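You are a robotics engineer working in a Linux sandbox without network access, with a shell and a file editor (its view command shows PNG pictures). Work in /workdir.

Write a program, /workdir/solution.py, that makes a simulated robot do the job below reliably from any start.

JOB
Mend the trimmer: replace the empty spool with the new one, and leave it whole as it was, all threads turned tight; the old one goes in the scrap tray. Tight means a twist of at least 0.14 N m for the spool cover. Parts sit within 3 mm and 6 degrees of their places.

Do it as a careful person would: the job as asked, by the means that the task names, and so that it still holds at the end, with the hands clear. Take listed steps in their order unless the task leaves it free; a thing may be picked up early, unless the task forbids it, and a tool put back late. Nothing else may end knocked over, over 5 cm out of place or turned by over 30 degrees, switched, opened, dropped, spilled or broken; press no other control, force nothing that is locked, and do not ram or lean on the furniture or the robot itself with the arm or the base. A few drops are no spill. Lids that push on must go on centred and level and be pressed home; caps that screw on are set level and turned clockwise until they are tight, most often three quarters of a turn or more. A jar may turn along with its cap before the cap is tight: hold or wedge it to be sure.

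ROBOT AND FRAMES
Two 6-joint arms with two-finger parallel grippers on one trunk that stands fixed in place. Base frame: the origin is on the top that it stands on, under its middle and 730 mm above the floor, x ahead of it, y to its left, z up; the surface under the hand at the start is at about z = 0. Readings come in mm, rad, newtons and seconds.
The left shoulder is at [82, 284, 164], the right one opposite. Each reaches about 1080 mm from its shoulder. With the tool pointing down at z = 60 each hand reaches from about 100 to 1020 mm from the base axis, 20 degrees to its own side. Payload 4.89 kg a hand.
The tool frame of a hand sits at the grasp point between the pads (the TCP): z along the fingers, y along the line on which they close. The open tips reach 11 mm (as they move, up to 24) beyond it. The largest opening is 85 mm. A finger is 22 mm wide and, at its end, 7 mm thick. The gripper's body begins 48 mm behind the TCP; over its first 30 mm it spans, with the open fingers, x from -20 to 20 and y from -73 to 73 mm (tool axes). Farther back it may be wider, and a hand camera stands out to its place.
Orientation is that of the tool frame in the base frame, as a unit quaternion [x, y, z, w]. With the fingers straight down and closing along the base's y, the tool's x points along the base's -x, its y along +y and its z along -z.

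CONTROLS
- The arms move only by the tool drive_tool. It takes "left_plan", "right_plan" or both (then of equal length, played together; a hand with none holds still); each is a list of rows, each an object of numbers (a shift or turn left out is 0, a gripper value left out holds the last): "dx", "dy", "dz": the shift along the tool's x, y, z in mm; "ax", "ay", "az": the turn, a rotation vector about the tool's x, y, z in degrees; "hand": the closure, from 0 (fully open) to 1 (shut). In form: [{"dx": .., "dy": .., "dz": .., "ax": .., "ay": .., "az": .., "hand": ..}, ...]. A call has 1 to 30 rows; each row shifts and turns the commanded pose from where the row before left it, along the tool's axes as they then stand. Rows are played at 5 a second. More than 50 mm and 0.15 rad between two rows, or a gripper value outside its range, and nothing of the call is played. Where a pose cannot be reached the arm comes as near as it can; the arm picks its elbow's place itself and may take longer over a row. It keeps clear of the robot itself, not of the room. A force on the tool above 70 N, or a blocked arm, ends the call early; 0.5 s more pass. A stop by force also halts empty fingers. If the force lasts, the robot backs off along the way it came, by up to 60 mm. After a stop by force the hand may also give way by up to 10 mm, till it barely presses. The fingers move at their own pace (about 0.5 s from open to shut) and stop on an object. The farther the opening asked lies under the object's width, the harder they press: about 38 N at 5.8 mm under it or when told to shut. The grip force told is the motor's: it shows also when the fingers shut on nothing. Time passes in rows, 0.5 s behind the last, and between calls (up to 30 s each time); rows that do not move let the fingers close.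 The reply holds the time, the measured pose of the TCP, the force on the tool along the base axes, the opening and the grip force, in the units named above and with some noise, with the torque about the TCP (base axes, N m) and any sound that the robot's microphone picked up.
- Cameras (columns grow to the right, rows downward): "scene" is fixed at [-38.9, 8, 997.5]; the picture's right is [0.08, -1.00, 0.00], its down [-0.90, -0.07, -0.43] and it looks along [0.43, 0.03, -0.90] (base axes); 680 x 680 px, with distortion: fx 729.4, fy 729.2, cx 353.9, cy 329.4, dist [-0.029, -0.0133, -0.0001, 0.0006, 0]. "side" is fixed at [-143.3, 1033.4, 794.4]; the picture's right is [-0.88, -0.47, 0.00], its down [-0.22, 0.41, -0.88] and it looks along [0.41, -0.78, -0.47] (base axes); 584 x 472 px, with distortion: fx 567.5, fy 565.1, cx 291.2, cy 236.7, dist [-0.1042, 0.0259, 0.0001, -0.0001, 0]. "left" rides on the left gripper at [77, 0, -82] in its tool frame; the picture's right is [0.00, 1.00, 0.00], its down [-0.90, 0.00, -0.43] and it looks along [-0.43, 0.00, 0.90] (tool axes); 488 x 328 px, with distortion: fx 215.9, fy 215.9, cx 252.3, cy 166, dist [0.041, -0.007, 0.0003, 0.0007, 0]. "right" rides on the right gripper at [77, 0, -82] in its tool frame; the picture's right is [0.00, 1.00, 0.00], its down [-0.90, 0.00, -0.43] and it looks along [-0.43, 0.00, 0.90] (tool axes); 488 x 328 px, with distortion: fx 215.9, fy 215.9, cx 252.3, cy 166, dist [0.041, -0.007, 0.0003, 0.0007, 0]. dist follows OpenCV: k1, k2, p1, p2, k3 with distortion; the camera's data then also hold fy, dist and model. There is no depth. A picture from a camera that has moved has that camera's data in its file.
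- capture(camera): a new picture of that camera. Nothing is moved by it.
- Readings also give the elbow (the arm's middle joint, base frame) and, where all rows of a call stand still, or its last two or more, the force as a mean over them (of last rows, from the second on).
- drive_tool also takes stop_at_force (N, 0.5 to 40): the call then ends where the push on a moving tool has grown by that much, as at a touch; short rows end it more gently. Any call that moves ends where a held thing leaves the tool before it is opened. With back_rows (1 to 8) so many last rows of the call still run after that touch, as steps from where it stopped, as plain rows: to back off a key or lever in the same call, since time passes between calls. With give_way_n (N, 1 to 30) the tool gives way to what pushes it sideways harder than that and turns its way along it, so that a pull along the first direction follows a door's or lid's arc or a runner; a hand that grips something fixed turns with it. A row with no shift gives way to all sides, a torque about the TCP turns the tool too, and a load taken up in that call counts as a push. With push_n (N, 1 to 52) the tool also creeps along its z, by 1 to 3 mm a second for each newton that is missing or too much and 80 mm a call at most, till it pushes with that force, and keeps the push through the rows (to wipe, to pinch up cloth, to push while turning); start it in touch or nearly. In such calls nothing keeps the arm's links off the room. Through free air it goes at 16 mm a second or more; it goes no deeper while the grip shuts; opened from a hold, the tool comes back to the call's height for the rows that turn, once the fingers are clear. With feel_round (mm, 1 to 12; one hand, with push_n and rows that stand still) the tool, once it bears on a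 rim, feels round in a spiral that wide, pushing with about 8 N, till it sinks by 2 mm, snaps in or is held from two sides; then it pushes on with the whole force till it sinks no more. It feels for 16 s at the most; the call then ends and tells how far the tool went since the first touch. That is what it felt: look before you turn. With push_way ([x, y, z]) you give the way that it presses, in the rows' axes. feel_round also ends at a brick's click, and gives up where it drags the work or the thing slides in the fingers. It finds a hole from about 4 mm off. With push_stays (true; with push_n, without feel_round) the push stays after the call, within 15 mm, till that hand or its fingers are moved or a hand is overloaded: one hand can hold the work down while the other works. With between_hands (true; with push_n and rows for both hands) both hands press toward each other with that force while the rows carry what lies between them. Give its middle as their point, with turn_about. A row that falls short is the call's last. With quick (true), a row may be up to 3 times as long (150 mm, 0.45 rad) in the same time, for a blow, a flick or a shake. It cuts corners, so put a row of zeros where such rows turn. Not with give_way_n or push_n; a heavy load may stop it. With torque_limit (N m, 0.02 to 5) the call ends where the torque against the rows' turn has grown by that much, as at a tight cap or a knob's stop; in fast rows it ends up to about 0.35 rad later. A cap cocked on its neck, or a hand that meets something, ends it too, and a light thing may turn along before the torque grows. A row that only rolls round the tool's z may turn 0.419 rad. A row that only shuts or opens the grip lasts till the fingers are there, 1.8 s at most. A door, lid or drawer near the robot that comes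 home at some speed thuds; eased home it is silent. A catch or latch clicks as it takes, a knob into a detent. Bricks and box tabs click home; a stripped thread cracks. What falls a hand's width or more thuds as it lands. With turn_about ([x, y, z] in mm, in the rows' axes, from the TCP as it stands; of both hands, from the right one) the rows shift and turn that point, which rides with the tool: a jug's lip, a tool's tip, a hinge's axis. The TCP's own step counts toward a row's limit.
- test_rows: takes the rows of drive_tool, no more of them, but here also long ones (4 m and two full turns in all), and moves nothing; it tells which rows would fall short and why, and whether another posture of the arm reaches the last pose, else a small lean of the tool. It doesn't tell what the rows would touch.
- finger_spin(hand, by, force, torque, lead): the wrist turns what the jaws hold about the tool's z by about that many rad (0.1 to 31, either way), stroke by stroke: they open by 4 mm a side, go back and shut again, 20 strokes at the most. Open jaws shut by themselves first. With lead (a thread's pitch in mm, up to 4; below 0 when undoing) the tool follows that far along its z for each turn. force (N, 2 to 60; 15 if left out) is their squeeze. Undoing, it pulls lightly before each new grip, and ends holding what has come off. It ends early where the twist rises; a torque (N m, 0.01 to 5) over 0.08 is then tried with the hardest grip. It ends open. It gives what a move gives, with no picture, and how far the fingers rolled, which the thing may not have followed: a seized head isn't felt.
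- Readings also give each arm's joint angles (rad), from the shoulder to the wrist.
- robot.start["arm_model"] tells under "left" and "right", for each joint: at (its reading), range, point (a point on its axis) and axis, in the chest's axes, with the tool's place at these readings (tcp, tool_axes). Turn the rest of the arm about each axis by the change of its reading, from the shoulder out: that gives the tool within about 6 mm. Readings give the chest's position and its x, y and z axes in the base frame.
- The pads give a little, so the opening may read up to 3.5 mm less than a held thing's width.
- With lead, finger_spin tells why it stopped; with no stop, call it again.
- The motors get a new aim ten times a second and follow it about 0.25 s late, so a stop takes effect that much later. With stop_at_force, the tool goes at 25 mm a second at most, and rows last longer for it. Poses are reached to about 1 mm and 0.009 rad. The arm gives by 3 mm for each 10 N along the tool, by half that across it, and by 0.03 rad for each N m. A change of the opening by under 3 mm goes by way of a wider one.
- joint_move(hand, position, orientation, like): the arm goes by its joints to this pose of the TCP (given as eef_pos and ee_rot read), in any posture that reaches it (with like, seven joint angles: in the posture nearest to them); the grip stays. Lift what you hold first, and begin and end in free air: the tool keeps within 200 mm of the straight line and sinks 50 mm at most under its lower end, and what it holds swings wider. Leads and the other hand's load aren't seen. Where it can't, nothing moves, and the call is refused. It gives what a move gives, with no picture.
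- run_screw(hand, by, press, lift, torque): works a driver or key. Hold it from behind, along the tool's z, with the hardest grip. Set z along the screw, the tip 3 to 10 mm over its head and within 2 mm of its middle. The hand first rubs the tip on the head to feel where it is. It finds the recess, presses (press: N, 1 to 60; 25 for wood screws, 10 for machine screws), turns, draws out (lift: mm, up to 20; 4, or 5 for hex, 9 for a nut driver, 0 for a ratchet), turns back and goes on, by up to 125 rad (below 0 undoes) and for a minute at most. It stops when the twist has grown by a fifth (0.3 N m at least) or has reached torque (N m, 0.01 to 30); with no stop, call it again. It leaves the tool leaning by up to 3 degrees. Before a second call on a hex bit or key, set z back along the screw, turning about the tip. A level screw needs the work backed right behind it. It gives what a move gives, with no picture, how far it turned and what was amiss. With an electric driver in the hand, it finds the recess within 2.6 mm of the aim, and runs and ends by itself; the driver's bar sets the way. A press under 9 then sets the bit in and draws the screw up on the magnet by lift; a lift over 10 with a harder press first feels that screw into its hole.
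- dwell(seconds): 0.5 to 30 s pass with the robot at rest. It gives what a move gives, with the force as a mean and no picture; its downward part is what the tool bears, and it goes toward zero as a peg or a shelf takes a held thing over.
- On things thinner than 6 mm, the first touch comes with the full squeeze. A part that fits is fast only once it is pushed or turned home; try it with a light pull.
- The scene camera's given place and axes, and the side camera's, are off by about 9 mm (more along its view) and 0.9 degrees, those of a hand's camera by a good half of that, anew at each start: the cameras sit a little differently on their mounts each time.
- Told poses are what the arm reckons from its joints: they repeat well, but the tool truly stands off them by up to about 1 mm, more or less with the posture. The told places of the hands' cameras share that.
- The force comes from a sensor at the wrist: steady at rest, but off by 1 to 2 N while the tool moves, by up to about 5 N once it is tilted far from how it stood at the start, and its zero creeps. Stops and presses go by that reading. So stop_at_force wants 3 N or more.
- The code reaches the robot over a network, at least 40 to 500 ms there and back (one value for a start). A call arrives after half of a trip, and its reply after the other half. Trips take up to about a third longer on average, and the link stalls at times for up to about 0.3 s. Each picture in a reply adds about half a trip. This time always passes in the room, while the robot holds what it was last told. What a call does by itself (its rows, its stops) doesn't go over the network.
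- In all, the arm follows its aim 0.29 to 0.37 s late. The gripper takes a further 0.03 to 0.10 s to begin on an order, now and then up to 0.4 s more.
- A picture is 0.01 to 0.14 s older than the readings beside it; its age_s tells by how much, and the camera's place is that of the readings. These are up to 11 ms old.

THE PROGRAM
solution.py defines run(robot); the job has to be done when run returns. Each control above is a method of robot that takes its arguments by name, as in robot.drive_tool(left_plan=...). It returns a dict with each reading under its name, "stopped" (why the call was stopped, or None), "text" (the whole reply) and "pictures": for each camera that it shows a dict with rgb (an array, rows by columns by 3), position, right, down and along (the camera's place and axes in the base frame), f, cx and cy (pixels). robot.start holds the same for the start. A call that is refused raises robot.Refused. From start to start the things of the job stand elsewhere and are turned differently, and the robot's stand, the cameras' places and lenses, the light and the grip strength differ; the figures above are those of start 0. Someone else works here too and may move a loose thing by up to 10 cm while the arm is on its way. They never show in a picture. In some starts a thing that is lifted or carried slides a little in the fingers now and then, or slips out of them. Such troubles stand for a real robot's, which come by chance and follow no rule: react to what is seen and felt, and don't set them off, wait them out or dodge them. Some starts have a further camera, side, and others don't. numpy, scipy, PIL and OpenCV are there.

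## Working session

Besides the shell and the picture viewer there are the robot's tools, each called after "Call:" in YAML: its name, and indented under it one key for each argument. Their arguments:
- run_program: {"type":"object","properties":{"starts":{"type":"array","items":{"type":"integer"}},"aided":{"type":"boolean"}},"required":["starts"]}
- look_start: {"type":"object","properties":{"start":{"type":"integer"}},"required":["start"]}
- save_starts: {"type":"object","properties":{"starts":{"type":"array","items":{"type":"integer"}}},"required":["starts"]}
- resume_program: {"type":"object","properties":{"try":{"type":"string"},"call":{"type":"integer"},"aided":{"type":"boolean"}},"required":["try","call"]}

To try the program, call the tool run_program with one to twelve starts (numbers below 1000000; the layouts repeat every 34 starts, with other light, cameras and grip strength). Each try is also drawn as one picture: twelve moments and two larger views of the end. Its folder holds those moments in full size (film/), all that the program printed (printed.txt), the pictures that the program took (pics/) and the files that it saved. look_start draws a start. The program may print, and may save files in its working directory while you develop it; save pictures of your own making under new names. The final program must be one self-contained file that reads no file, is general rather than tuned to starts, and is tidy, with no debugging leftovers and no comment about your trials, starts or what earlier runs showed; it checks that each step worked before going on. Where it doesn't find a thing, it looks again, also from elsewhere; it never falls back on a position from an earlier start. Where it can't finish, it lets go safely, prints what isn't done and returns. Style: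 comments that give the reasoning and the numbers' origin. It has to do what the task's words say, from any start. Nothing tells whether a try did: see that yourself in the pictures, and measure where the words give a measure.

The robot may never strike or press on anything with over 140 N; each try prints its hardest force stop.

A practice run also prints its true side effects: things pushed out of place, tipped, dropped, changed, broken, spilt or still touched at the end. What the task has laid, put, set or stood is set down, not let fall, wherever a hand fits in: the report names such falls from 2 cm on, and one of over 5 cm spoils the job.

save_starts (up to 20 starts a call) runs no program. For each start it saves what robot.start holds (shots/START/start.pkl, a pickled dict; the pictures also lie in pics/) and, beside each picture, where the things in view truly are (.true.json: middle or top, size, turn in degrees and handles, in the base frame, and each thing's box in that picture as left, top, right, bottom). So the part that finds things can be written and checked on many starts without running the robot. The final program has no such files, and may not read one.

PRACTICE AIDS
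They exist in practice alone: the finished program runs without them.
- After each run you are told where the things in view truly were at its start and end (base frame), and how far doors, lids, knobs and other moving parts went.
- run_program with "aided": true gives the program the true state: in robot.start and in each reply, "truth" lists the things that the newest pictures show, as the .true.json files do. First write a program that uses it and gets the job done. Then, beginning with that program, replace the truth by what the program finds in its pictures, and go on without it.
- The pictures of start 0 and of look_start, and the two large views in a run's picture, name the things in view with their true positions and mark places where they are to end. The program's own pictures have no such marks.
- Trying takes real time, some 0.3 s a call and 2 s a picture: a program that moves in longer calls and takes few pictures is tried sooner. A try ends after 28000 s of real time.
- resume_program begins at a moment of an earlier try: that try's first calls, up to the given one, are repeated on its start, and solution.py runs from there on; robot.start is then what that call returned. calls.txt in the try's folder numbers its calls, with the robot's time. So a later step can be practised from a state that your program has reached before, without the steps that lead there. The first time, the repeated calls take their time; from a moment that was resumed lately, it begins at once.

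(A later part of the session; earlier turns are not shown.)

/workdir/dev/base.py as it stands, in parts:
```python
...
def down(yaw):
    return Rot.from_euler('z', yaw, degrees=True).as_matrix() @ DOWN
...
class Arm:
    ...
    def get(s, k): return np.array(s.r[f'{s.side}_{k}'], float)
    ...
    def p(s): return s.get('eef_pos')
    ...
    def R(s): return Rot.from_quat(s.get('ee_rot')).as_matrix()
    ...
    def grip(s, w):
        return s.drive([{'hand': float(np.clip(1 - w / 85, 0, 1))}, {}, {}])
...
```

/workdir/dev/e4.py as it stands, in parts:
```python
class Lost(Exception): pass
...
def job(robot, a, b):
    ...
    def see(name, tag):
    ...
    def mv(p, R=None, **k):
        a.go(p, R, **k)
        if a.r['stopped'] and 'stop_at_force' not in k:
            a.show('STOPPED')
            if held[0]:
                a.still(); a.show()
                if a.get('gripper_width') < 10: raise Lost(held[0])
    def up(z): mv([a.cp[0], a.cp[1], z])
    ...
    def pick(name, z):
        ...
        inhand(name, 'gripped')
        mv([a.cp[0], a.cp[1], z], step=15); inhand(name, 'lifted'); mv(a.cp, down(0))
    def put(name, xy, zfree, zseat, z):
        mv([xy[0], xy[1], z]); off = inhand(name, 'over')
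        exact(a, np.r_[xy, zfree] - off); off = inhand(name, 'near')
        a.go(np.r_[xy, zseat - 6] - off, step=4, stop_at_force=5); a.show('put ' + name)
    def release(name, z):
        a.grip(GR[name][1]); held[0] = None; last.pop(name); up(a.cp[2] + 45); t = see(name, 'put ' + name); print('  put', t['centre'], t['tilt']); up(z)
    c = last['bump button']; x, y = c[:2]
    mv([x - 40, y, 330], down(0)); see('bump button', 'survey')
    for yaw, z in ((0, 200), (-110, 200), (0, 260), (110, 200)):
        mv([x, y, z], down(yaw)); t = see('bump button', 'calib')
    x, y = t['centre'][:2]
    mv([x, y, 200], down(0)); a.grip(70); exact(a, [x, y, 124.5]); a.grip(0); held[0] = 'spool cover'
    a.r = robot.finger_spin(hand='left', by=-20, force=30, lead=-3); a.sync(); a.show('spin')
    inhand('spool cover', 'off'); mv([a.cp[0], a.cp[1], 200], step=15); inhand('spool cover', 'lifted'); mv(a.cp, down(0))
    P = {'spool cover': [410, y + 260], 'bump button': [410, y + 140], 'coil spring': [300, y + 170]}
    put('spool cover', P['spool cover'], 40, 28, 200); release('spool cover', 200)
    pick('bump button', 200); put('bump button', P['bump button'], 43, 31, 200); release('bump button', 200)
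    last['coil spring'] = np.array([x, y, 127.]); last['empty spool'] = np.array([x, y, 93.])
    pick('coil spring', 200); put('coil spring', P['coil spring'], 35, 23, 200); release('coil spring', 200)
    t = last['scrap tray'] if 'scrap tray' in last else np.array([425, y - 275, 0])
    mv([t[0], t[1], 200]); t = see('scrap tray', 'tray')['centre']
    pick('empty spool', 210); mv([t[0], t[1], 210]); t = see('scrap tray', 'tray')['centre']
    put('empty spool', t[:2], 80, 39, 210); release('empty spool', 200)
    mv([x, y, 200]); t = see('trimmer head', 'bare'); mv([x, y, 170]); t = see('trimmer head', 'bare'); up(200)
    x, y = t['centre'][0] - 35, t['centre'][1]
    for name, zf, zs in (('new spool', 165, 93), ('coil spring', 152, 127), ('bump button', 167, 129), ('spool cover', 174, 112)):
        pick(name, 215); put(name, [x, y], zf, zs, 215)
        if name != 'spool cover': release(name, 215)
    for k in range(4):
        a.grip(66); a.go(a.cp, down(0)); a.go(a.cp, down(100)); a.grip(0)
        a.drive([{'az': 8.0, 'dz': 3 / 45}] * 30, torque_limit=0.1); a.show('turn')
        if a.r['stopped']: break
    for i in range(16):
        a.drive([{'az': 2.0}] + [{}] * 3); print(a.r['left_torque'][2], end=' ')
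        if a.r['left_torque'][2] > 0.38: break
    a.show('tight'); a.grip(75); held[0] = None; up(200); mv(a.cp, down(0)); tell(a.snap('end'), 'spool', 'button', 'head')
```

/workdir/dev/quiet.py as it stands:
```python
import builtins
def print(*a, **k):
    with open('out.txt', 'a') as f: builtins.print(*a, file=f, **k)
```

```bash
cd /workdir; grep "moved\|LOST\|STOPPED\|not in view" runs/012_*/out.txt | cut -c5-230; python3 - <<'E'
import re,glob
for f in sorted(glob.glob('runs/012_*/out.txt')):
    prev=None
    for l in open(f):
        m=re.match(r'\s+in hand (\w+ \w+) (\w+) \[([^]]*)\] (\d+) \[.*\] (.*)',l)
        if m:
            o=[float(v) for v in m[3].split()]
            if m[2] in('gripped','off'): prev=o
            if max(abs(a-b) for a,b in zip(o,prev))>1.6 or int(m[4])>2: print(f[5:17],l.rstrip())
E
tail -22 runs/012_start6/out.txt | cut -c1-200
```

```text
/012_start2/out.txt:  moved new spool [206.  55.  31.] [153.  84.  23.] -150.0 0 at near new spool 195.2
/012_start2/out.txt:  moved new spool [153.  84.  23.] [125. 103.  23.] -150.0 0 at near new spool 200.2
/012_start3/out.txt:  moved bump button [411. 320.  31.] [362. 343.  31.] -90.0 0 at near bump button 261.7
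/012_start3/out.txt:  moved bump button [362. 343.  31.] [337. 355.  31.] -90.0 0 at near bump button 266.4
/012_start6/out.txt:STOPPED t 283.0 p [409.6 390.  156.4] err [0. 0. 0.] ypr [ 0.46  0.   -0.  ] F [ 0.7 -0.6 -0.2] T [0.08, 0.05, 0.03] w 0.0 13.6 stopped in row 10 (left hand): the held thing left the tool; the commanded pos
/012_start6/out.txt:LOST spool cover
/012_start7/out.txt:  moved spool cover [410. 390.  28.] [355. 390.  28.] 84.0 0 at near spool cover 272.1
/012_start9/out.txt:  moved spool cover [410. 440.  28.] [346. 421.  28.] 89.0 0 at near spool cover 303.0
/012_start9/out.txt:  moved spool cover [346. 421.  28.] [332. 417.  28.] 89.0 0 at near spool cover 308.9
012_start11/   in hand new spool gripped [ 0.02 -0.21 30.71] 13 [-3.0, 67.0] 29.7 39.6
012_start11/   in hand new spool lifted [-0.19  0.08 31.58] 13 [149.0, 220.0] 29.7 40.0
012_start5/o   in hand new spool gripped [-0.01 -0.5  32.18] 12 [-3.0, 66.0] 29.6 35.6
012_start5/o   in hand new spool lifted [-0.06 -0.14 32.4 ] 12 [150.0, 219.0] 29.6 35.7
012_start5/o   in hand spool cover lifted [-0.06  0.5  21.3 ] 1 [177.0, 211.0] 56.0 35.4
012_start5/o   in hand spool cover over [ 0.14 -0.16 22.1 ] 1 [176.0, 211.0] 56.0 35.7
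012_start5/o   in hand spool cover near [ 0.74  0.74 21.2 ] 1 [158.0, 192.0] 56.0 36.0
012_start6/o   in hand new spool gripped [ 1.2  -0.51 31.62] 13 [-2.0, 66.0] 29.9 24.5
012_start6/o   in hand new spool lifted [ 1.13 -0.21 31.73] 13 [150.0, 219.0] 29.9 24.7
012_start7/o   in hand spool cover lifted [ 0.93 -0.12 17.79] 0 [165.0, 198.0] 55.8 35.0
012_start7/o   in hand spool cover over [-0.9  -0.39 22.2 ] 0 [176.0, 209.0] 54.7 34.5
012_start7/o   in hand spool cover near [-0.56  0.46 22.3 ] 0 [157.0, 190.0] 54.7 35.4
  in hand coil spring near [ 0.03  0.1  16.  ] 0 [142.0, 164.0] 20.1 24.4
put coil spring t 241.8 p [360.1 129.6 143. ] err [0. 0. 0.] ypr [-0.11 -0.11 -0.  ] F [ 0.4 -0.4  0.6] T [0.05, 0.02, 0.02] w 20.1 24.7 stopped in row 8 (left hand): F; the c 
  put [360.0, 130.0, 127.0] 0
grip bump button t 254.8 p [409.7 270.1  52.3] err [-0.3  0.1  0.3] ypr [-0.11 -0.11 -0.  ] F [ 0.2 -0.2  0.2] T [0.01, 0.01, 0.0] w 40.0 24.7  
  in hand bump button gripped [-0.26 -0.1  21.3 ] 0 [12.0, 50.0] 40.0 24.7
  in hand bump button lifted [-0.16 -0.1  21.  ] 0 [175.0, 213.0] 40.0 24.7
  in hand bump button over [ 0.14 -0.3  20.9 ] 0 [175.0, 213.0] 40.0 24.5
  in hand bump button near [ 0.14 -0.4  21.4 ] 0 [147.0, 185.0] 40.0 24.9
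put bump button t 265.2 p [360.8 130.1 150.3] err [0. 0. 0.] ypr [-0.11 -0.11 -0.  ] F [ 0.2 -0.1  1.4] T [0.02, 0.01, 0.03] w 40.0 24.5 stopped in row 11 (left hand): F; the  
  put [361.0, 130.0, 129.0] 0
grip spool cover t 280.3 p [409.8 390.3  46.4] err [-1.56  1.02  0.72] ypr [ 0.46 -0.   -0.11] F [ 0.1 -0.6  0.6] T [0.08, -0.04, 0.01] w 54.7 25.0  
  in hand spool cover gripped [-0.2  -0.26 18.4 ] 0 [12.0, 44.0] 54.7 25.0
STOPPED t 283.0 p [409.6 390.  156.4] err [0. 0. 0.] ypr [ 0.46  0.   -0.  ] F [ 0.7 -0.6 -0.2] T [0.08, 0.05, 0.03] w 0.0 13.6 stopped in row 10 (left hand): the held thing left the tool; the command
 t 284.4 p [409.4 389.9 155.3] err [-0.2 -0.1 -1.1] ypr [ 0.34 -0.11  0.  ] F [ 0.3 -0.4  0.1] T [0.03, 0.03, 0.04] w 0.0 13.9  
LOST spool cover
    {'name': 'new spool', 'centre': [360.0, 130.0, 93.0], 'size': [85.0, 85.0, 46.0], 'yaw': -163.0, 'tilt': 0, 'foot_top_z': [70.0, 116.0]}
    {'name': 'bump button', 'centre': [361.0, 130.0, 129.0], 'size': [48.0, 48.0, 38.0], 'yaw': -90.0, 'tilt': 0, 'foot_top_z': [110.0, 148.0]}
    {'name': 'spool cover', 'centre': [408.0, 389.0, 28.0], 'size': [103.0, 103.0, 32.0], 'yaw': 79.0, 'tilt': 0, 'foot_top_z': [12.0, 44.0]}
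    {'name': 'new spool', 'centre': [360.0, 130.0, 93.0], 'size': [85.0, 85.0, 46.0], 'yaw': -163.0, 'tilt': 0, 'foot_top_z': [70.0, 116.0]}
    {'name': 'bump button', 'centre': [361.0, 130.0, 129.0], 'size': [48.0, 48.0, 38.0], 'yaw': -90.0, 'tilt': 0, 'foot_top_z': [110.0, 148.0]}
    {'name': 'spool cover', 'centre': [408.0, 389.0, 28.0], 'size': [103.0, 103.0, 32.0], 'yaw': 79.0, 'tilt': 0, 'foot_top_z': [12.0, 44.0]}
    {'name': 'empty spool', 'centre': [250.0, -87.0, 39.0], 'size': [85.0, 85.0, 46.0], 'yaw': -90.0, 'tilt': 0, 'foot_top_z': [16.0, 62.0]}
```

```bash
cd /workdir
python3 - <<'E'
import pickle,numpy as np
from scipy.spatial.transform import Rotation as Rot
np.set_printoptions(precision=2,suppress=True,linewidth=200)
for s in range(0,34,2):
    d=pickle.load(open(f'shots/{s}/start.pkl','rb'));p=d['pictures']['left'];R=Rot.from_quat(d['left_ee_rot']).as_matrix()
    q=d['pictures']['scene']
    print(s,p['rgb'].shape,p['f'],p.get('fy'),p['cx'],p['cy'],p.get('dist'),p.get('model'),R.T@(p['position']-d['left_eef_pos']),R.T@p['along'],d['left_ee_rot'],d['arm_model']['left']['point'][0],q.get('model'),q['f'])
E
cat > dev/data.py <<'E'
import pickle,glob
def load(run):
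    out=[]
    with open(f'/workdir/runs/{run}/log.pkl','rb') as f:
        while True:
            try: out.append(pickle.load(f))
            except EOFError: return out
RUNS=sorted(p.split('/')[-2] for p in glob.glob('/workdir/runs/01[12]_*/log.pkl'))
E
cd dev; python3 - <<'E'
from data import *
import cv2,numpy as np
print([t for t,_,_ in load(RUNS[0])])
rows=[]
for tag,box in (('calib',(170,70,330,230)),('near coil spring',(210,140,290,220)),('put coil spring',(210,135,290,215)),('hand coil spring near',(210,170,290,250)),('near spool cover',(170,80,330,240))):
    row=[]
    for r in RUNS[:8]:
        im=[c for t,c,_ in load(r) if t==tag][0]['pictures']['left']['rgb'][box[1]:box[3],box[0]:box[2],::-1]
        row.append(cv2.resize(im,(220,220),interpolation=cv2.INTER_CUBIC))
    rows.append(np.hstack(row))
cv2.imwrite('../view/a.png',np.vstack(rows))
E
```

```text
0 (328, 488, 3) 215.9 215.9 252.3 166.0 [ 0.04 -0.01  0.    0.    0.  ] radial [ 76.5  -0.3 -81.1] [-0.43  0.    0.9 ] [0.0, 1.0, 0.0, 0.0] [60.0, 420.0, 0.0] radial 729.4
2 (328, 488, 3) 215.9 215.9 252.3 166.0 [ 0.04 -0.01  0.    0.    0.  ] radial [ 76.3  -0.5 -81.3] [-0.43 -0.    0.9 ] [0.0, 1.0, 0.0, 0.0] [60.0, 420.0, 0.0] radial 698.0
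4 (328, 488, 3) 215.9 215.9 252.3 166.0 [ 0.04 -0.01  0.    0.    0.  ] radial [ 76.26  -0.3  -81.15] [-0.43  0.    0.9 ] [0.0, 1.0, 0.0, -0.001] [60.0, 420.0, 0.0] radial 871.7
6 (328, 488, 3) 215.9 215.9 252.3 166.0 [ 0.04 -0.01  0.    0.    0.  ] radial [ 77.    0.3 -81.3] [-0.43 -0.    0.9 ] [0.0, 1.0, 0.0, 0.0] [60.0, 420.0, 0.0] radial 680.7
8 (328, 488, 3) 215.9 215.9 252.3 166.0 [ 0.04 -0.01  0.    0.    0.  ] radial [ 77.7   0.5 -81. ] [-0.43 -0.    0.9 ] [0.0, 1.0, 0.0, 0.0] [60.0, 420.0, 0.0] radial 682.5
10 (328, 488, 3) 215.9 215.9 252.3 166.0 [ 0.04 -0.01  0.    0.    0.  ] radial [ 76.66  -0.5  -81.05] [-0.43  0.    0.9 ] [0.0, 1.0, 0.0, -0.001] [60.0, 420.0, 0.0] radial 702.2
12 (328, 488, 3) 215.9 215.9 252.3 166.0 [ 0.04 -0.01  0.    0.    0.  ] radial [ 76.86   0.45 -81.15] [-0.43  0.    0.9 ] [-0.001, 1.0, 0.0, -0.001] [60.0, 420.0, 0.0] radial 902.1
14 (328, 488, 3) 215.9 215.9 252.3 166.0 [ 0.04 -0.01  0.    0.    0.  ] radial [ 76.7   -0.51 -81.4 ] [-0.43  0.    0.9 ] [-0.001, 1.0, -0.001, 0.0] [60.0, 420.0, 0.0] radial 732.2
16 (328, 488, 3) 215.9 215.9 252.3 166.0 [ 0.04 -0.01  0.    0.    0.  ] radial [ 77.1   -0.09 -81.1 ] [-0.43 -0.    0.9 ] [-0.002, 1.0, 0.0, 0.0] [60.0, 420.0, 0.0] radial 610.8
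18 (328, 488, 3) 215.9 215.9 252.3 166.0 [ 0.04 -0.01  0.    0.    0.  ] radial [ 77.24  -0.36 -81.35] [-0.43 -0.    0.9 ] [0.0, 1.0, -0.001, 0.001] [60.0, 420.0, 0.0] radial 694.4
20 (328, 488, 3) 215.9 215.9 252.3 166.0 [ 0.04 -0.01  0.    0.    0.  ] radial [ 77.1   0.3 -81.2] [-0.43  0.    0.9 ] [0.0, 1.0, 0.0, 0.0] [60.0, 420.0, 0.0] radial 902.1
22 (328, 488, 3) 215.9 215.9 252.3 166.0 [ 0.04 -0.01  0.    0.    0.  ] radial [ 77.44   0.2  -81.16] [-0.43  0.    0.9 ] [0.0, 1.0, 0.0, 0.001] [60.0, 420.0, 0.0] radial 706.1
24 (328, 488, 3) 215.9 215.9 252.3 166.0 [ 0.04 -0.01  0.    0.    0.  ] radial [ 77.3   0.3 -81.1] [-0.43 -0.    0.9 ] [0.0, 1.0, 0.0, 0.0] [60.0, 420.0, 0.0] radial 680.4
26 (328, 488, 3) 215.9 215.9 252.3 166.0 [ 0.04 -0.01  0.    0.    0.  ] radial [ 77.7    0.05 -81.4 ] [-0.43 -0.    0.9 ] [-0.002, 1.0, -0.001, 0.0] [60.0, 420.0, 0.0] radial 688.7
28 (328, 488, 3) 215.9 215.9 252.3 166.0 [ 0.04 -0.01  0.    0.    0.  ] radial [ 77.1  -0.3 -81.2] [-0.43  0.    0.9 ] [0.0, 1.0, 0.0, 0.0] [60.0, 420.0, 0.0] radial 902.1
30 (328, 488, 3) 215.9 215.9 252.3 166.0 [ 0.04 -0.01  0.    0.    0.  ] radial [ 76.3  -0.1 -81.1] [-0.43 -0.    0.9 ] [0.0, 1.0, 0.0, 0.0] [60.0, 420.0, 0.0] radial 633.2
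32 (328, 488, 3) 215.9 215.9 252.3 166.0 [ 0.04 -0.01  0.    0.    0.  ] radial [ 76.8   0.6 -81.4] [-0.43 -0.    0.9 ] [0.0, 1.0, 0.0, 0.0] [60.0, 420.0, 0.0] radial 660.2
['survey', 'calib', 'calib', 'calib', 'calib', 'hand spool cover off', 'hand spool cover lifted', 'hand spool cover over', 'hand spool cover near', 'put spool cover', 'far bump button', 'near bump button', 'hand bump button gripped', 'hand bump button lifted', 'hand bump button over', 'hand bump button near', 'put bump button', 'far coil spring', 'near coil spring', 'hand coil spring gripped', 'hand coil spring lifted', 'hand coil spring over', 'hand coil spring near', 'put coil spring', 'tray', 'far empty spool', 'near empty spool', 'hand empty spool gripped', 'hand empty spool lifted', 'tray', 'hand empty spool over', 'hand empty spool near', 'put empty spool', 'bare', 'bare', 'far new spool', 'near new spool', 'tilt new spool', 'hand new spool gripped', 'hand new spool lifted', 'hand new spool over', 'hand new spool near', 'put new spool', 'far coil spring', 'near coil spring', 'hand coil spring gripped', 'hand coil spring lifted', 'hand coil spring over', 'hand coil spring near', 'put coil spring', 'far bump button', 'near bump button', 'hand bump button gripped', 'hand bump button lifted', 'hand bump button over', 'hand bump button near', 'put bump button', 'far spool cover', 'near spool cover', 'hand spool cover gripped', 'hand spool cover lifted', 'hand spool cover over', 'hand spool cover near', 'end']
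```

View /workdir/view/a.png

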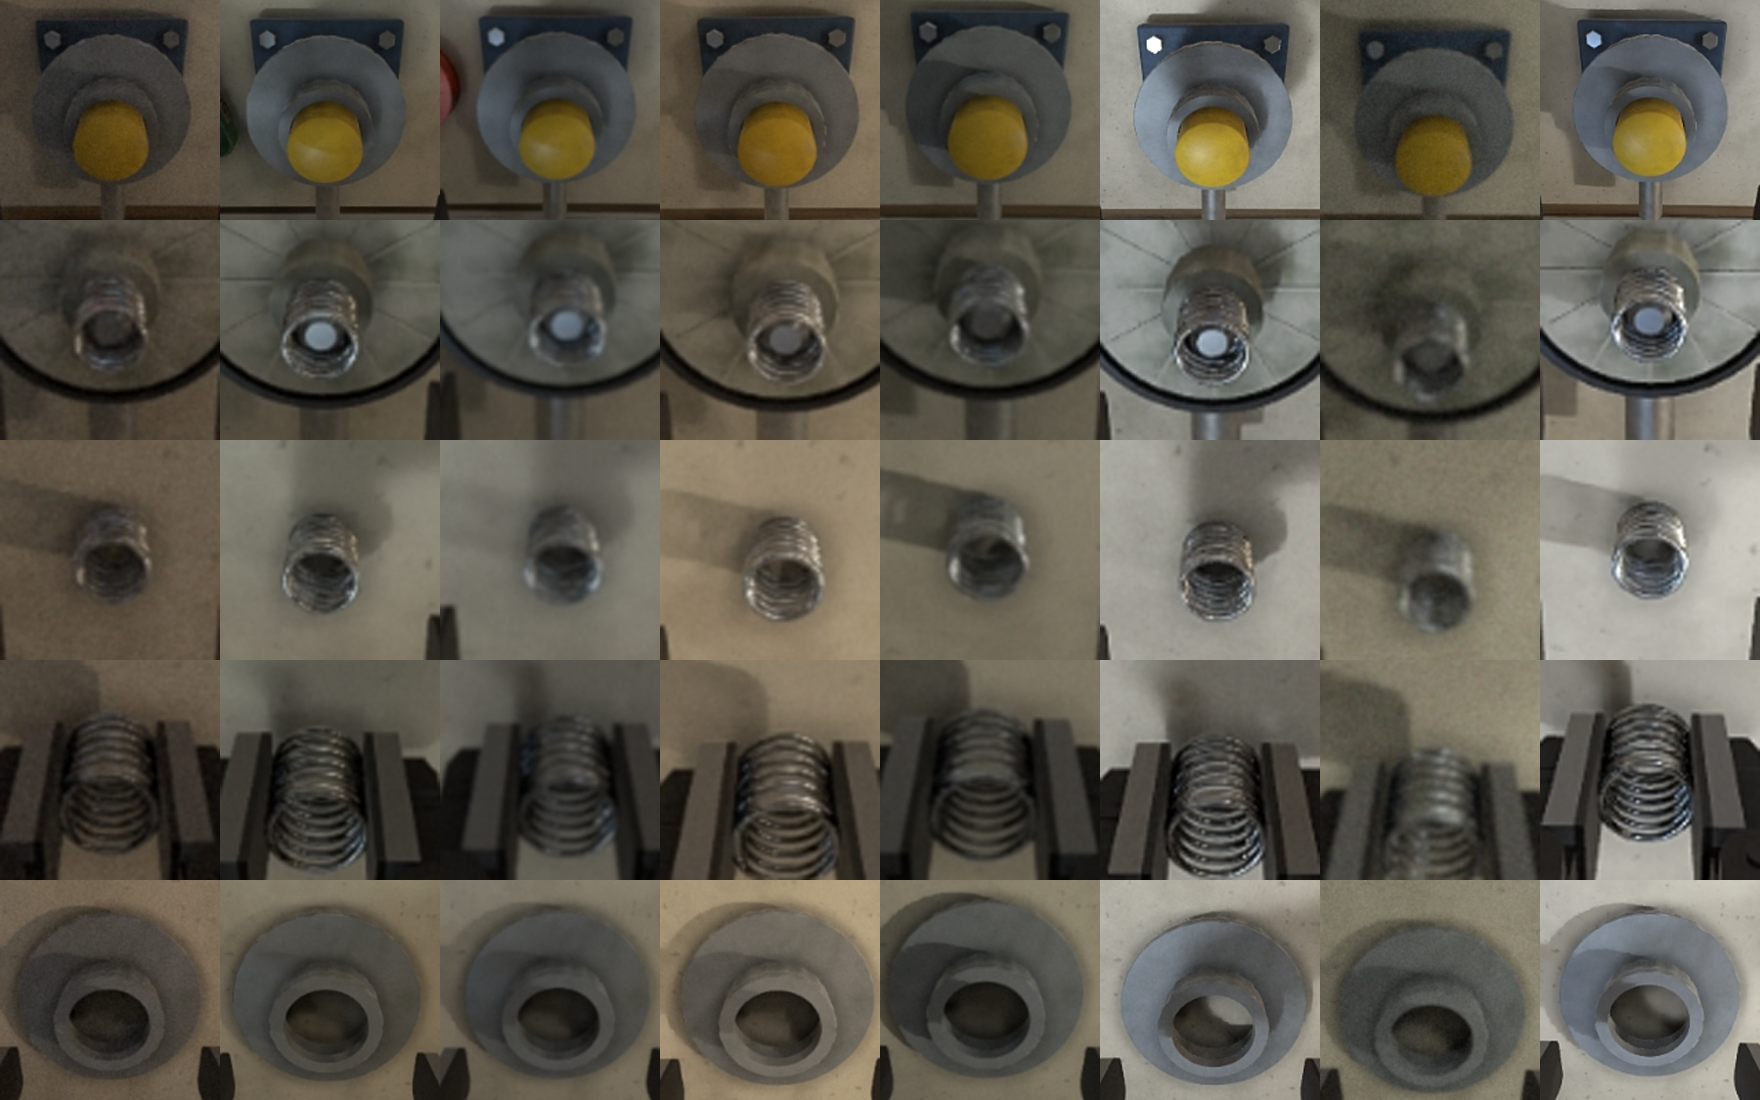

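```bash
cd /workdir
python3 - <<'E'
s=open('dev/e4.py').read()
s=s.replace("""    t = last['scrap tray'] if""","""    for p in ([x - 20, y + 220, 300], [x - 20, y, 300], [x - 20, y - 200, 300]):
        mv(p); see('trimmer head', 'wide')
    t = last['scrap tray'] if""")
s=s.replace("""        pick(name, 215); put(name, [x, y], zf, zs, 215)
""","""        retry(name, 215, lambda: put(name, [x, y], zf, zs, 215))
""")
s=s.replace("""pick('bump button', 200); put('bump button', P['bump button'], 43, 31, 200);""","""retry('bump button', 200, lambda: put('bump button', P['bump button'], 50, 31, 200));""")
s=s.replace("""pick('coil spring', 200); put('coil spring', P['coil spring'], 35, 23, 200);""","""retry('coil spring', 200, lambda: put('coil spring', P['coil spring'], 42, 23, 200));""")
s=s.replace("""    c = last['bump button']; x, y = c[:2]
""","""    def retry(name, z, then):
        for i in range(3):
            try:
                pick(name, z); then(); return
            except Lost as e:
                print('LOST', e); held[0] = None; a.grip(70); up(230); mv(a.cp, down(0)); t = see(name, 'lost ' + name); print('  LOST lies', t)
                if t['tilt'] > 20: raise
    c = last['bump button']; x, y = c[:2]
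""")
open('dev/e4.py','w').write(s)
E
cat dev/quiet.py dev/base.py dev/e4.py > solution.py
cat > dev/events.py <<'E'
import re,glob,sys
for f in sorted(glob.glob(f'/workdir/runs/{sys.argv[1]}_*/out.txt')):
    prev=None
    for l in open(f):
        m=re.match(r'\s+in hand (\w+ \w+) (\w+) \[([^]]*)\] (\d+) \[.*\] (.*)',l)
        if m:
            o=[float(v) for v in m[3].split()]
            if m[2] in('gripped','off'): prev=o
            if max(abs(a-b) for a,b in zip(o,prev))>1.7 or (int(m[4])>2 and 'new spool' not in l): print(f.split('/')[3],l.strip());prev=o
        elif re.search('moved|LOST|STOPPED',l): print(f.split('/')[3],re.sub(r'err.*? w |\'size.*?\], ','',l.strip())[:170])
E
```

```text
(no output)
```

Call:
run_program:
  starts: [12,13,14,15,16,17,18,19,20,21,22,23]
  aided: true

```text
start 12: the program ran to its end; ended at 382 s after 243 calls; force stops 0; side effects: none; picture: runs/013_start12/film.png
truly, at the start (base frame, mm): new spool middle [407.0, 55.0, 35.0], turned 177.0 degrees; bump button middle [360.0, 180.0, 129.0], turned -90.0 degrees; spool cover middle [360.0, 180.0, 107.0], turned -90.0 degrees; scrap tray top [425.0, -95.0, 16.0], turned 90.0 degrees; scrap tray middle [425.0, -95.0, 27.0], turned -90.0 degrees; trimmer head middle [395.0, 180.0, 72.0], turned -90.0 degrees; leaflet middle [624.0, 135.0, 133.0], turned -88.0 degrees
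truly, at the end (base frame, mm): new spool middle [359.0, 180.0, 93.0], turned -180.0 degrees; bump button middle [360.0, 181.0, 129.0], turned -90.0 degrees; spool cover middle [359.0, 180.0, 107.0], turned -91.0 degrees; empty spool middle [422.0, -96.0, 39.0], turned -90.0 degrees; scrap tray top [425.0, -95.0, 16.0], turned 90.0 degrees; trimmer head middle [394.0, 180.0, 72.0], turned -90.0 degrees; cream work board middle [365.0, 180.0, 6.0], turned -90.0 degrees; leaflet middle [624.0, 135.0, 133.0], turned -88.0 degrees; scrap tray middle [425.0, -95.0, 27.0], turned -90.0 degrees; blue t-shirt middle [333.0, -402.0, 48.0], its own corners (two of the hem, then the upper outer ends) [[427.0, -394.0, 8.0], [323.0, -421.0, 6.0], [414.0, -273.0, 16.0], [402.0, -462.0, 5.0]], the middle of its top edge [223.0, -370.0, 9.0], 12% lying open; washing basket middle [325.0, -380.0, 43.0], turned -90.0 degrees; hand cleaner tin middle [660.0, -360.0, 50.0], turned -90.0 degrees

start 13: the program ran to its end; ended at 374 s after 248 calls; force stops 0; side effects: none; picture: runs/013_start13/film.png
truly, at the start (base frame, mm): new spool middle [382.0, -56.0, 35.0], turned -50.0 degrees; bump button middle [360.0, 80.0, 129.0], turned -90.0 degrees; spool cover middle [360.0, 80.0, 107.0], turned -90.0 degrees; scrap tray top [425.0, -195.0, 16.0], turned 90.0 degrees; leaflet middle [627.0, 19.0, 133.0], turned -91.0 degrees; scrap tray middle [425.0, -195.0, 27.0], turned -90.0 degrees; trimmer head middle [395.0, 80.0, 72.0], turned -90.0 degrees; grease tin middle [670.0, -340.0, 31.0], turned -90.0 degrees; cream work board middle [365.0, 80.0, 6.0], turned -90.0 degrees; hand cleaner tin middle [660.0, -460.0, 50.0], turned -90.0 degrees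; blue t-shirt middle [333.0, -503.0, 48.0], its own corners (two of the hem, then the upper outer ends) [[427.0, -494.0, 8.0], [323.0, -522.0, 6.0], [414.0, -374.0, 16.0], [402.0, -562.0, 5.0]], the middle of its top edge [223.0, -470.0, 9.0], 12% lying open; washing basket middle [325.0, -480.0, 43.0], turned -90.0 degrees
truly, at the end (base frame, mm): new spool middle [361.0, 80.0, 93.0], turned -50.0 degrees; bump button middle [361.0, 80.0, 129.0], turned -90.0 degrees; spool cover middle [360.0, 80.0, 107.0], turned -91.0 degrees; empty spool middle [426.0, -195.0, 39.0], turned -90.0 degrees; scrap tray top [425.0, -195.0, 16.0], turned 90.0 degrees; trimmer head middle [395.0, 80.0, 72.0], turned -90.0 degrees; cream work board middle [365.0, 80.0, 6.0], turned -90.0 degrees; leaflet middle [627.0, 19.0, 133.0], turned -91.0 degrees; scrap tray middle [425.0, -195.0, 27.0], turned -90.0 degrees; blue t-shirt middle [333.0, -503.0, 48.0], its own corners (two of the hem, then the upper outer ends) [[427.0, -494.0, 8.0], [323.0, -522.0, 6.0], [414.0, -374.0, 16.0], [402.0, -562.0, 5.0]], the middle of its top edge [223.0, -470.0, 9.0], 12% lying open; washing basket middle [325.0, -480.0, 43.0], turned -90.0 degrees; hand cleaner tin middle [660.0, -460.0, 50.0], turned -90.0 degrees

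start 14: the program ran to its end; ended at 370 s after 235 calls; force stops 0; side effects: none; picture: runs/013_start14/film.png
truly, at the start (base frame, mm): new spool middle [238.0, 72.0, 35.0], turned 178.0 degrees; bump button middle [360.0, 180.0, 129.0], turned -90.0 degrees; spool cover middle [360.0, 180.0, 107.0], turned -90.0 degrees; scrap tray top [425.0, -95.0, 16.0], turned 90.0 degrees; leaflet middle [622.0, 165.0, 133.0], turned -90.0 degrees; scrap tray middle [425.0, -95.0, 27.0], turned -90.0 degrees; grease tin middle [670.0, -240.0, 31.0], turned -90.0 degrees; trimmer head middle [395.0, 180.0, 72.0], turned -90.0 degrees; cream work board middle [365.0, 180.0, 6.0], turned -90.0 degrees
truly, at the end (base frame, mm): new spool middle [360.0, 179.0, 93.0], turned -178.0 degrees; bump button middle [360.0, 180.0, 129.0], turned -90.0 degrees; spool cover middle [359.0, 180.0, 107.0], turned -91.0 degrees; empty spool middle [424.0, -96.0, 39.0], turned -90.0 degrees; scrap tray top [425.0, -95.0, 16.0], turned 90.0 degrees; trimmer head middle [394.0, 180.0, 72.0], turned -90.0 degrees; cream work board middle [365.0, 180.0, 6.0], turned -90.0 degrees; leaflet middle [622.0, 165.0, 133.0], turned -90.0 degrees; scrap tray middle [425.0, -95.0, 27.0], turned -90.0 degrees; blue t-shirt middle [333.0, -402.0, 48.0], its own corners (two of the hem, then the upper outer ends) [[427.0, -394.0, 8.0], [323.0, -421.0, 6.0], [414.0, -273.0, 16.0], [402.0, -462.0, 5.0]], the middle of its top edge [223.0, -370.0, 9.0], 12% lying open; washing basket middle [325.0, -380.0, 43.0], turned -90.0 degrees; hand cleaner tin middle [660.0, -360.0, 50.0], turned -90.0 degrees

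start 15: the program ran to its end; ended at 394 s after 253 calls; force stops 0; side effects: none; picture: runs/013_start15/film.png
truly, at the start (base frame, mm): new spool middle [235.0, 15.0, 35.0], turned -161.0 degrees; bump button middle [360.0, 80.0, 129.0], turned -90.0 degrees; spool cover middle [360.0, 80.0, 107.0], turned -90.0 degrees; scrap tray top [425.0, -195.0, 16.0], turned 90.0 degrees; leaflet middle [619.0, 92.0, 133.0], turned -91.0 degrees; trimmer head middle [395.0, 80.0, 72.0], turned -90.0 degrees; cream work board middle [365.0, 80.0, 6.0], turned -90.0 degrees; scrap tray middle [425.0, -195.0, 27.0], turned -90.0 degrees; grease tin middle [670.0, -340.0, 31.0], turned -90.0 degrees
truly, at the end (base frame, mm): new spool middle [360.0, 80.0, 93.0], turned -160.0 degrees; bump button middle [359.0, 80.0, 129.0], turned -90.0 degrees; spool cover middle [359.0, 80.0, 107.0], turned -101.0 degrees; empty spool middle [425.0, -195.0, 39.0], turned -90.0 degrees; scrap tray top [425.0, -195.0, 16.0], turned 90.0 degrees; trimmer head middle [394.0, 80.0, 72.0], turned -90.0 degrees; cream work board middle [365.0, 80.0, 6.0], turned -90.0 degrees; leaflet middle [619.0, 92.0, 133.0], turned -91.0 degrees; scrap tray middle [425.0, -195.0, 27.0], turned -90.0 degrees; blue t-shirt middle [333.0, -503.0, 48.0], its own corners (two of the hem, then the upper outer ends) [[427.0, -494.0, 8.0], [323.0, -522.0, 6.0], [414.0, -374.0, 16.0], [402.0, -562.0, 5.0]], the middle of its top edge [223.0, -470.0, 9.0], 12% lying open; washing basket middle [325.0, -480.0, 43.0], turned -90.0 degrees; hand cleaner tin middle [660.0, -460.0, 50.0], turned -90.0 degrees

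start 16: the program ran to its end; ended at 360 s after 246 calls; force stops 0; side effects: none; picture: runs/013_start16/film.png
truly, at the start (base frame, mm): new spool middle [214.0, 125.0, 33.0], turned 158.0 degrees; bump button middle [360.0, 180.0, 129.0], turned -90.0 degrees; spool cover middle [360.0, 180.0, 107.0], turned -90.0 degrees; scrap tray top [425.0, -95.0, 16.0], turned 90.0 degrees; scrap tray middle [425.0, -95.0, 27.0], turned -90.0 degrees; leaflet middle [618.0, 150.0, 133.0], turned -90.0 degrees
truly, at the end (base frame, mm): new spool middle [361.0, 180.0, 93.0], turned 159.0 degrees; bump button middle [360.0, 180.0, 129.0], turned -90.0 degrees; spool cover middle [360.0, 180.0, 107.0], turned -91.0 degrees; empty spool middle [426.0, -95.0, 39.0], turned -90.0 degrees; scrap tray top [425.0, -95.0, 16.0], turned 90.0 degrees; trimmer head middle [395.0, 180.0, 72.0], turned -90.0 degrees; cream work board middle [365.0, 180.0, 6.0], turned -90.0 degrees; leaflet middle [618.0, 150.0, 133.0], turned -90.0 degrees; scrap tray middle [425.0, -95.0, 27.0], turned -90.0 degrees; blue t-shirt middle [333.0, -402.0, 48.0], its own corners (two of the hem, then the upper outer ends) [[427.0, -394.0, 8.0], [323.0, -421.0, 6.0], [414.0, -273.0, 16.0], [402.0, -462.0, 5.0]], the middle of its top edge [223.0, -370.0, 9.0], 12% lying open; washing basket middle [325.0, -380.0, 43.0], turned -90.0 degrees; hand cleaner tin middle [660.0, -360.0, 50.0], turned -90.0 degrees

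start 17: the program ran to its end; ended at 365 s after 240 calls; force stops 0; side effects: none; picture: runs/013_start17/film.png
truly, at the start (base frame, mm): new spool middle [218.0, -17.0, 34.0], turned 130.0 degrees; bump button middle [360.0, 130.0, 129.0], turned -90.0 degrees; spool cover middle [360.0, 130.0, 107.0], turned -90.0 degrees; scrap tray top [425.0, -145.0, 16.0], turned 90.0 degrees; leaflet middle [619.0, 132.0, 133.0], turned -91.0 degrees; trimmer head middle [395.0, 130.0, 72.0], turned -90.0 degrees; cream work board middle [365.0, 130.0, 6.0], turned -90.0 degrees; scrap tray middle [425.0, -145.0, 27.0], turned -90.0 degrees
truly, at the end (base frame, mm): new spool middle [360.0, 130.0, 93.0], turned 135.0 degrees; bump button middle [360.0, 130.0, 129.0], turned -90.0 degrees; spool cover middle [360.0, 131.0, 107.0], turned -85.0 degrees; empty spool middle [426.0, -144.0, 39.0], turned -90.0 degrees; scrap tray top [425.0, -145.0, 16.0], turned 90.0 degrees; trimmer head middle [395.0, 131.0, 72.0], turned -90.0 degrees; cream work board middle [365.0, 130.0, 6.0], turned -90.0 degrees; leaflet middle [619.0, 132.0, 133.0], turned -91.0 degrees; scrap tray middle [425.0, -145.0, 27.0], turned -90.0 degrees; blue t-shirt middle [333.0, -453.0, 48.0], its own corners (two of the hem, then the upper outer ends) [[427.0, -444.0, 8.0], [323.0, -472.0, 6.0], [414.0, -324.0, 16.0], [402.0, -512.0, 5.0]], the middle of its top edge [223.0, -420.0, 9.0], 12% lying open; washing basket middle [325.0, -430.0, 43.0], turned -90.0 degrees; hand cleaner tin middle [660.0, -410.0, 50.0], turned -90.0 degrees

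start 18: the program ran to its end; ended at 378 s after 236 calls; force stops 0; side effects: none; picture: runs/013_start18/film.png
truly, at the start (base frame, mm): new spool middle [234.0, 18.0, 35.0], turned 103.0 degrees; bump button middle [360.0, 130.0, 129.0], turned -90.0 degrees; spool cover middle [360.0, 130.0, 107.0], turned -90.0 degrees; scrap tray top [425.0, -145.0, 16.0], turned 90.0 degrees; leaflet middle [615.0, 130.0, 133.0], turned -90.0 degrees; scrap tray middle [425.0, -145.0, 27.0], turned -90.0 degrees; trimmer head middle [395.0, 130.0, 72.0], turned -90.0 degrees; grease tin middle [670.0, -290.0, 31.0], turned -90.0 degrees; cream work board middle [365.0, 130.0, 6.0], turned -90.0 degrees; hand cleaner tin middle [660.0, -410.0, 50.0], turned -90.0 degrees
truly, at the end (base frame, mm): new spool middle [359.0, 130.0, 93.0], turned 104.0 degrees; bump button middle [359.0, 130.0, 129.0], turned -90.0 degrees; spool cover middle [359.0, 130.0, 107.0], turned -91.0 degrees; empty spool middle [426.0, -146.0, 39.0], turned -90.0 degrees; scrap tray top [425.0, -145.0, 16.0], turned 90.0 degrees; trimmer head middle [394.0, 130.0, 72.0], turned -90.0 degrees; cream work board middle [365.0, 130.0, 6.0], turned -90.0 degrees; leaflet middle [615.0, 130.0, 133.0], turned -90.0 degrees; scrap tray middle [425.0, -145.0, 27.0], turned -90.0 degrees; blue t-shirt middle [333.0, -453.0, 48.0], its own corners (two of the hem, then the upper outer ends) [[427.0, -444.0, 8.0], [323.0, -472.0, 6.0], [414.0, -324.0, 16.0], [402.0, -512.0, 5.0]], the middle of its top edge [223.0, -420.0, 9.0], 12% lying open; washing basket middle [325.0, -430.0, 43.0], turned -90.0 degrees; hand cleaner tin middle [660.0, -410.0, 50.0], turned -90.0 degrees

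start 19: the program ran to its end; ended at 377 s after 239 calls; force stops 0; side effects: none; picture: runs/013_start19/film.png
truly, at the start (base frame, mm): new spool middle [239.0, 26.0, 35.0], turned 12.0 degrees; bump button middle [360.0, 130.0, 129.0], turned -90.0 degrees; spool cover middle [360.0, 130.0, 107.0], turned -90.0 degrees; scrap tray top [425.0, -145.0, 16.0], turned 90.0 degrees; scrap tray middle [425.0, -145.0, 27.0], turned -90.0 degrees; leaflet middle [623.0, 133.0, 133.0], turned -90.0 degrees; grease tin middle [670.0, -290.0, 31.0], turned -90.0 degrees; hand cleaner tin middle [660.0, -410.0, 50.0], turned -90.0 degrees
truly, at the end (base frame, mm): new spool middle [359.0, 130.0, 93.0], turned 12.0 degrees; bump button middle [359.0, 130.0, 129.0], turned -90.0 degrees; spool cover middle [359.0, 130.0, 107.0], turned -91.0 degrees; empty spool middle [422.0, -145.0, 39.0], turned -90.0 degrees; scrap tray top [425.0, -145.0, 16.0], turned 90.0 degrees; trimmer head middle [394.0, 130.0, 72.0], turned -90.0 degrees; cream work board middle [365.0, 130.0, 6.0], turned -90.0 degrees; leaflet middle [623.0, 133.0, 133.0], turned -90.0 degrees; scrap tray middle [425.0, -145.0, 27.0], turned -90.0 degrees; blue t-shirt middle [333.0, -453.0, 48.0], its own corners (two of the hem, then the upper outer ends) [[427.0, -444.0, 8.0], [323.0, -472.0, 6.0], [414.0, -324.0, 16.0], [402.0, -512.0, 5.0]], the middle of its top edge [223.0, -420.0, 9.0], 12% lying open; washing basket middle [325.0, -430.0, 43.0], turned -90.0 degrees; hand cleaner tin middle [660.0, -410.0, 50.0], turned -90.0 degrees

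start 20: the program ran to its end; ended at 435 s after 235 calls; force stops 0; side effects: none; picture: runs/013_start20/film.png
truly, at the start (base frame, mm): new spool middle [234.0, -108.0, 35.0], turned 88.0 degrees; bump button middle [360.0, 80.0, 129.0], turned -90.0 degrees; spool cover middle [360.0, 80.0, 107.0], turned -90.0 degrees; scrap tray top [425.0, -195.0, 16.0], turned 90.0 degrees; leaflet middle [626.0, 64.0, 133.0], turned -88.0 degrees; trimmer head middle [395.0, 80.0, 72.0], turned -90.0 degrees; cream work board middle [365.0, 80.0, 6.0], turned -90.0 degrees; scrap tray middle [425.0, -195.0, 27.0], turned -90.0 degrees; grease tin middle [670.0, -340.0, 31.0], turned -90.0 degrees
truly, at the end (base frame, mm): new spool middle [359.0, 81.0, 93.0], turned 88.0 degrees; bump button middle [359.0, 80.0, 129.0], turned -90.0 degrees; spool cover middle [359.0, 80.0, 107.0], turned -106.0 degrees; empty spool middle [424.0, -195.0, 39.0], turned -90.0 degrees; scrap tray top [425.0, -195.0, 16.0], turned 90.0 degrees; trimmer head middle [394.0, 80.0, 72.0], turned -90.0 degrees; cream work board middle [365.0, 80.0, 6.0], turned -90.0 degrees; leaflet middle [626.0, 64.0, 133.0], turned -88.0 degrees; scrap tray middle [425.0, -195.0, 27.0], turned -90.0 degrees; blue t-shirt middle [333.0, -503.0, 48.0], its own corners (two of the hem, then the upper outer ends) [[427.0, -494.0, 8.0], [323.0, -522.0, 6.0], [414.0, -374.0, 16.0], [402.0, -562.0, 5.0]], the middle of its top edge [223.0, -470.0, 9.0], 12% lying open; washing basket middle [325.0, -480.0, 43.0], turned -90.0 degrees; hand cleaner tin middle [660.0, -460.0, 50.0], turned -90.0 degrees

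start 21: the program ran to its end; ended at 432 s after 238 calls; force stops 0; side effects: none; picture: runs/013_start21/film.png
truly, at the start (base frame, mm): new spool middle [197.0, -129.0, 30.0], turned -44.0 degrees; bump button middle [360.0, 30.0, 129.0], turned -90.0 degrees; spool cover middle [360.0, 30.0, 107.0], turned -90.0 degrees; scrap tray top [367.0, -130.0, 16.0], turned -159.0 degrees; leaflet middle [615.0, 30.0, 133.0], turned -90.0 degrees; trimmer head middle [395.0, 30.0, 72.0], turned -90.0 degrees; cream work board middle [365.0, 30.0, 6.0], turned -90.0 degrees; scrap tray middle [367.0, -130.0, 27.0], turned 21.0 degrees; grease tin middle [670.0, -390.0, 31.0], turned -90.0 degrees; hand cleaner tin middle [660.0, -510.0, 50.0], turned -90.0 degrees
truly, at the end (base frame, mm): new spool middle [360.0, 30.0, 93.0], turned -43.0 degrees; bump button middle [360.0, 30.0, 129.0], turned -90.0 degrees; spool cover middle [360.0, 30.0, 107.0], turned -92.0 degrees; empty spool middle [368.0, -130.0, 39.0], turned -90.0 degrees; scrap tray top [367.0, -130.0, 16.0], turned -159.0 degrees; trimmer head middle [395.0, 30.0, 72.0], turned -90.0 degrees; cream work board middle [365.0, 30.0, 6.0], turned -90.0 degrees; scrap tray middle [367.0, -130.0, 27.0], turned 21.0 degrees; leaflet middle [615.0, 30.0, 133.0], turned -90.0 degrees; blue t-shirt middle [333.0, -553.0, 48.0], its own corners (two of the hem, then the upper outer ends) [[427.0, -544.0, 8.0], [323.0, -572.0, 6.0], [414.0, -424.0, 16.0], [402.0, -612.0, 5.0]], the middle of its top edge [223.0, -520.0, 9.0], 12% lying open; washing basket middle [325.0, -530.0, 43.0], turned -90.0 degrees

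start 22: the program ran to its end; ended at 363 s after 254 calls; force stops 0; side effects: none; picture: runs/013_start22/film.png
truly, at the start (base frame, mm): new spool middle [219.0, 8.0, 34.0], turned -160.0 degrees; bump button middle [360.0, 130.0, 129.0], turned -90.0 degrees; spool cover middle [360.0, 130.0, 107.0], turned -90.0 degrees; scrap tray top [425.0, -145.0, 16.0], turned 90.0 degrees; leaflet middle [627.0, 80.0, 133.0], turned -91.0 degrees; scrap tray middle [425.0, -145.0, 27.0], turned -90.0 degrees; trimmer head middle [395.0, 130.0, 72.0], turned -90.0 degrees; cream work board middle [365.0, 130.0, 6.0], turned -90.0 degrees
truly, at the end (base frame, mm): new spool middle [360.0, 130.0, 93.0], turned -126.0 degrees; bump button middle [360.0, 130.0, 129.0], turned -90.0 degrees; spool cover middle [360.0, 130.0, 107.0], turned -92.0 degrees; empty spool middle [426.0, -144.0, 39.0], turned -90.0 degrees; scrap tray top [425.0, -145.0, 16.0], turned 90.0 degrees; trimmer head middle [395.0, 130.0, 72.0], turned -90.0 degrees; cream work board middle [365.0, 130.0, 6.0], turned -90.0 degrees; leaflet middle [627.0, 80.0, 133.0], turned -91.0 degrees; scrap tray middle [425.0, -145.0, 27.0], turned -90.0 degrees; blue t-shirt middle [333.0, -453.0, 48.0], its own corners (two of the hem, then the upper outer ends) [[427.0, -444.0, 8.0], [323.0, -472.0, 6.0], [414.0, -324.0, 16.0], [402.0, -512.0, 5.0]], the middle of its top edge [223.0, -420.0, 9.0], 12% lying open; washing basket middle [325.0, -430.0, 43.0], turned -90.0 degrees; hand cleaner tin middle [660.0, -410.0, 50.0], turned -90.0 degrees

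start 23: the program ran to its end; ended at 366 s after 238 calls; force stops 0; side effects: none; picture: runs/013_start23/film.png
truly, at the start (base frame, mm): new spool middle [273.0, 9.0, 35.0], turned 89.0 degrees; bump button middle [360.0, 130.0, 129.0], turned -90.0 degrees; spool cover middle [360.0, 130.0, 107.0], turned -90.0 degrees; scrap tray top [425.0, -145.0, 16.0], turned 90.0 degrees; leaflet middle [620.0, 118.0, 133.0], turned -90.0 degrees; scrap tray middle [425.0, -145.0, 27.0], turned -90.0 degrees; grease tin middle [670.0, -290.0, 31.0], turned -90.0 degrees; hand cleaner tin middle [660.0, -410.0, 50.0], turned -90.0 degrees; trimmer head middle [395.0, 130.0, 72.0], turned -90.0 degrees
truly, at the end (base frame, mm): new spool middle [360.0, 130.0, 93.0], turned 88.0 degrees; bump button middle [361.0, 130.0, 129.0], turned -90.0 degrees; spool cover middle [360.0, 130.0, 107.0], turned -92.0 degrees; empty spool middle [426.0, -145.0, 39.0], turned -90.0 degrees; scrap tray top [425.0, -145.0, 16.0], turned 90.0 degrees; trimmer head middle [395.0, 130.0, 72.0], turned -90.0 degrees; cream work board middle [365.0, 130.0, 6.0], turned -90.0 degrees; leaflet middle [620.0, 118.0, 133.0], turned -90.0 degrees; scrap tray middle [425.0, -145.0, 27.0], turned -90.0 degrees; blue t-shirt middle [333.0, -453.0, 48.0], its own corners (two of the hem, then the upper outer ends) [[427.0, -444.0, 8.0], [323.0, -472.0, 6.0], [414.0, -324.0, 16.0], [402.0, -512.0, 5.0]], the middle of its top edge [223.0, -420.0, 9.0], 12% lying open; washing basket middle [325.0, -430.0, 43.0], turned -90.0 degrees; hand cleaner tin middle [660.0, -410.0, 50.0], turned -90.0 degrees
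```

```bash
cd /workdir; python3 dev/events.py 013
```

```text
013_start12 in hand spool cover near [-1.2  -0.37 17.  ] 1 [24.0, 57.0] 55.9 34.6
013_start13 moved coil spring [300. 251.  23.] [351. 256.  23.] -90.0 0 at near coil spring 229.6
013_start15 STOPPED t 217.2 p [234.2  15.3 158.8] 0.0 26.3 stopped in row 9 (left hand): the held thing left the tool; the commanded pose is now the
013_start15 LOST new spool
013_start15 LOST lies {'name': 'new spool', 'centre': [235.0, 14.0, 35.0], 'yaw': -160.0, 'tilt': 0, 'foot_top_z': [12.0, 58.0]}
013_start22 STOPPED t 197.2 p [209.1   8.4 203.7] 0.0 24.5 stopped in row 11 (left hand): the held thing left the tool; the commanded pose is now the
013_start22 LOST new spool
013_start22 moved new spool [218.   8.  34.] [159.  13.  23.] -126.0 0 at lost new spool 202.4
013_start22 LOST lies {'name': 'new spool', 'centre': [159.0, 13.0, 23.0], 'yaw': -126.0, 'tilt': 0, 'foot_top_z': [0.0, 46.0]}
```

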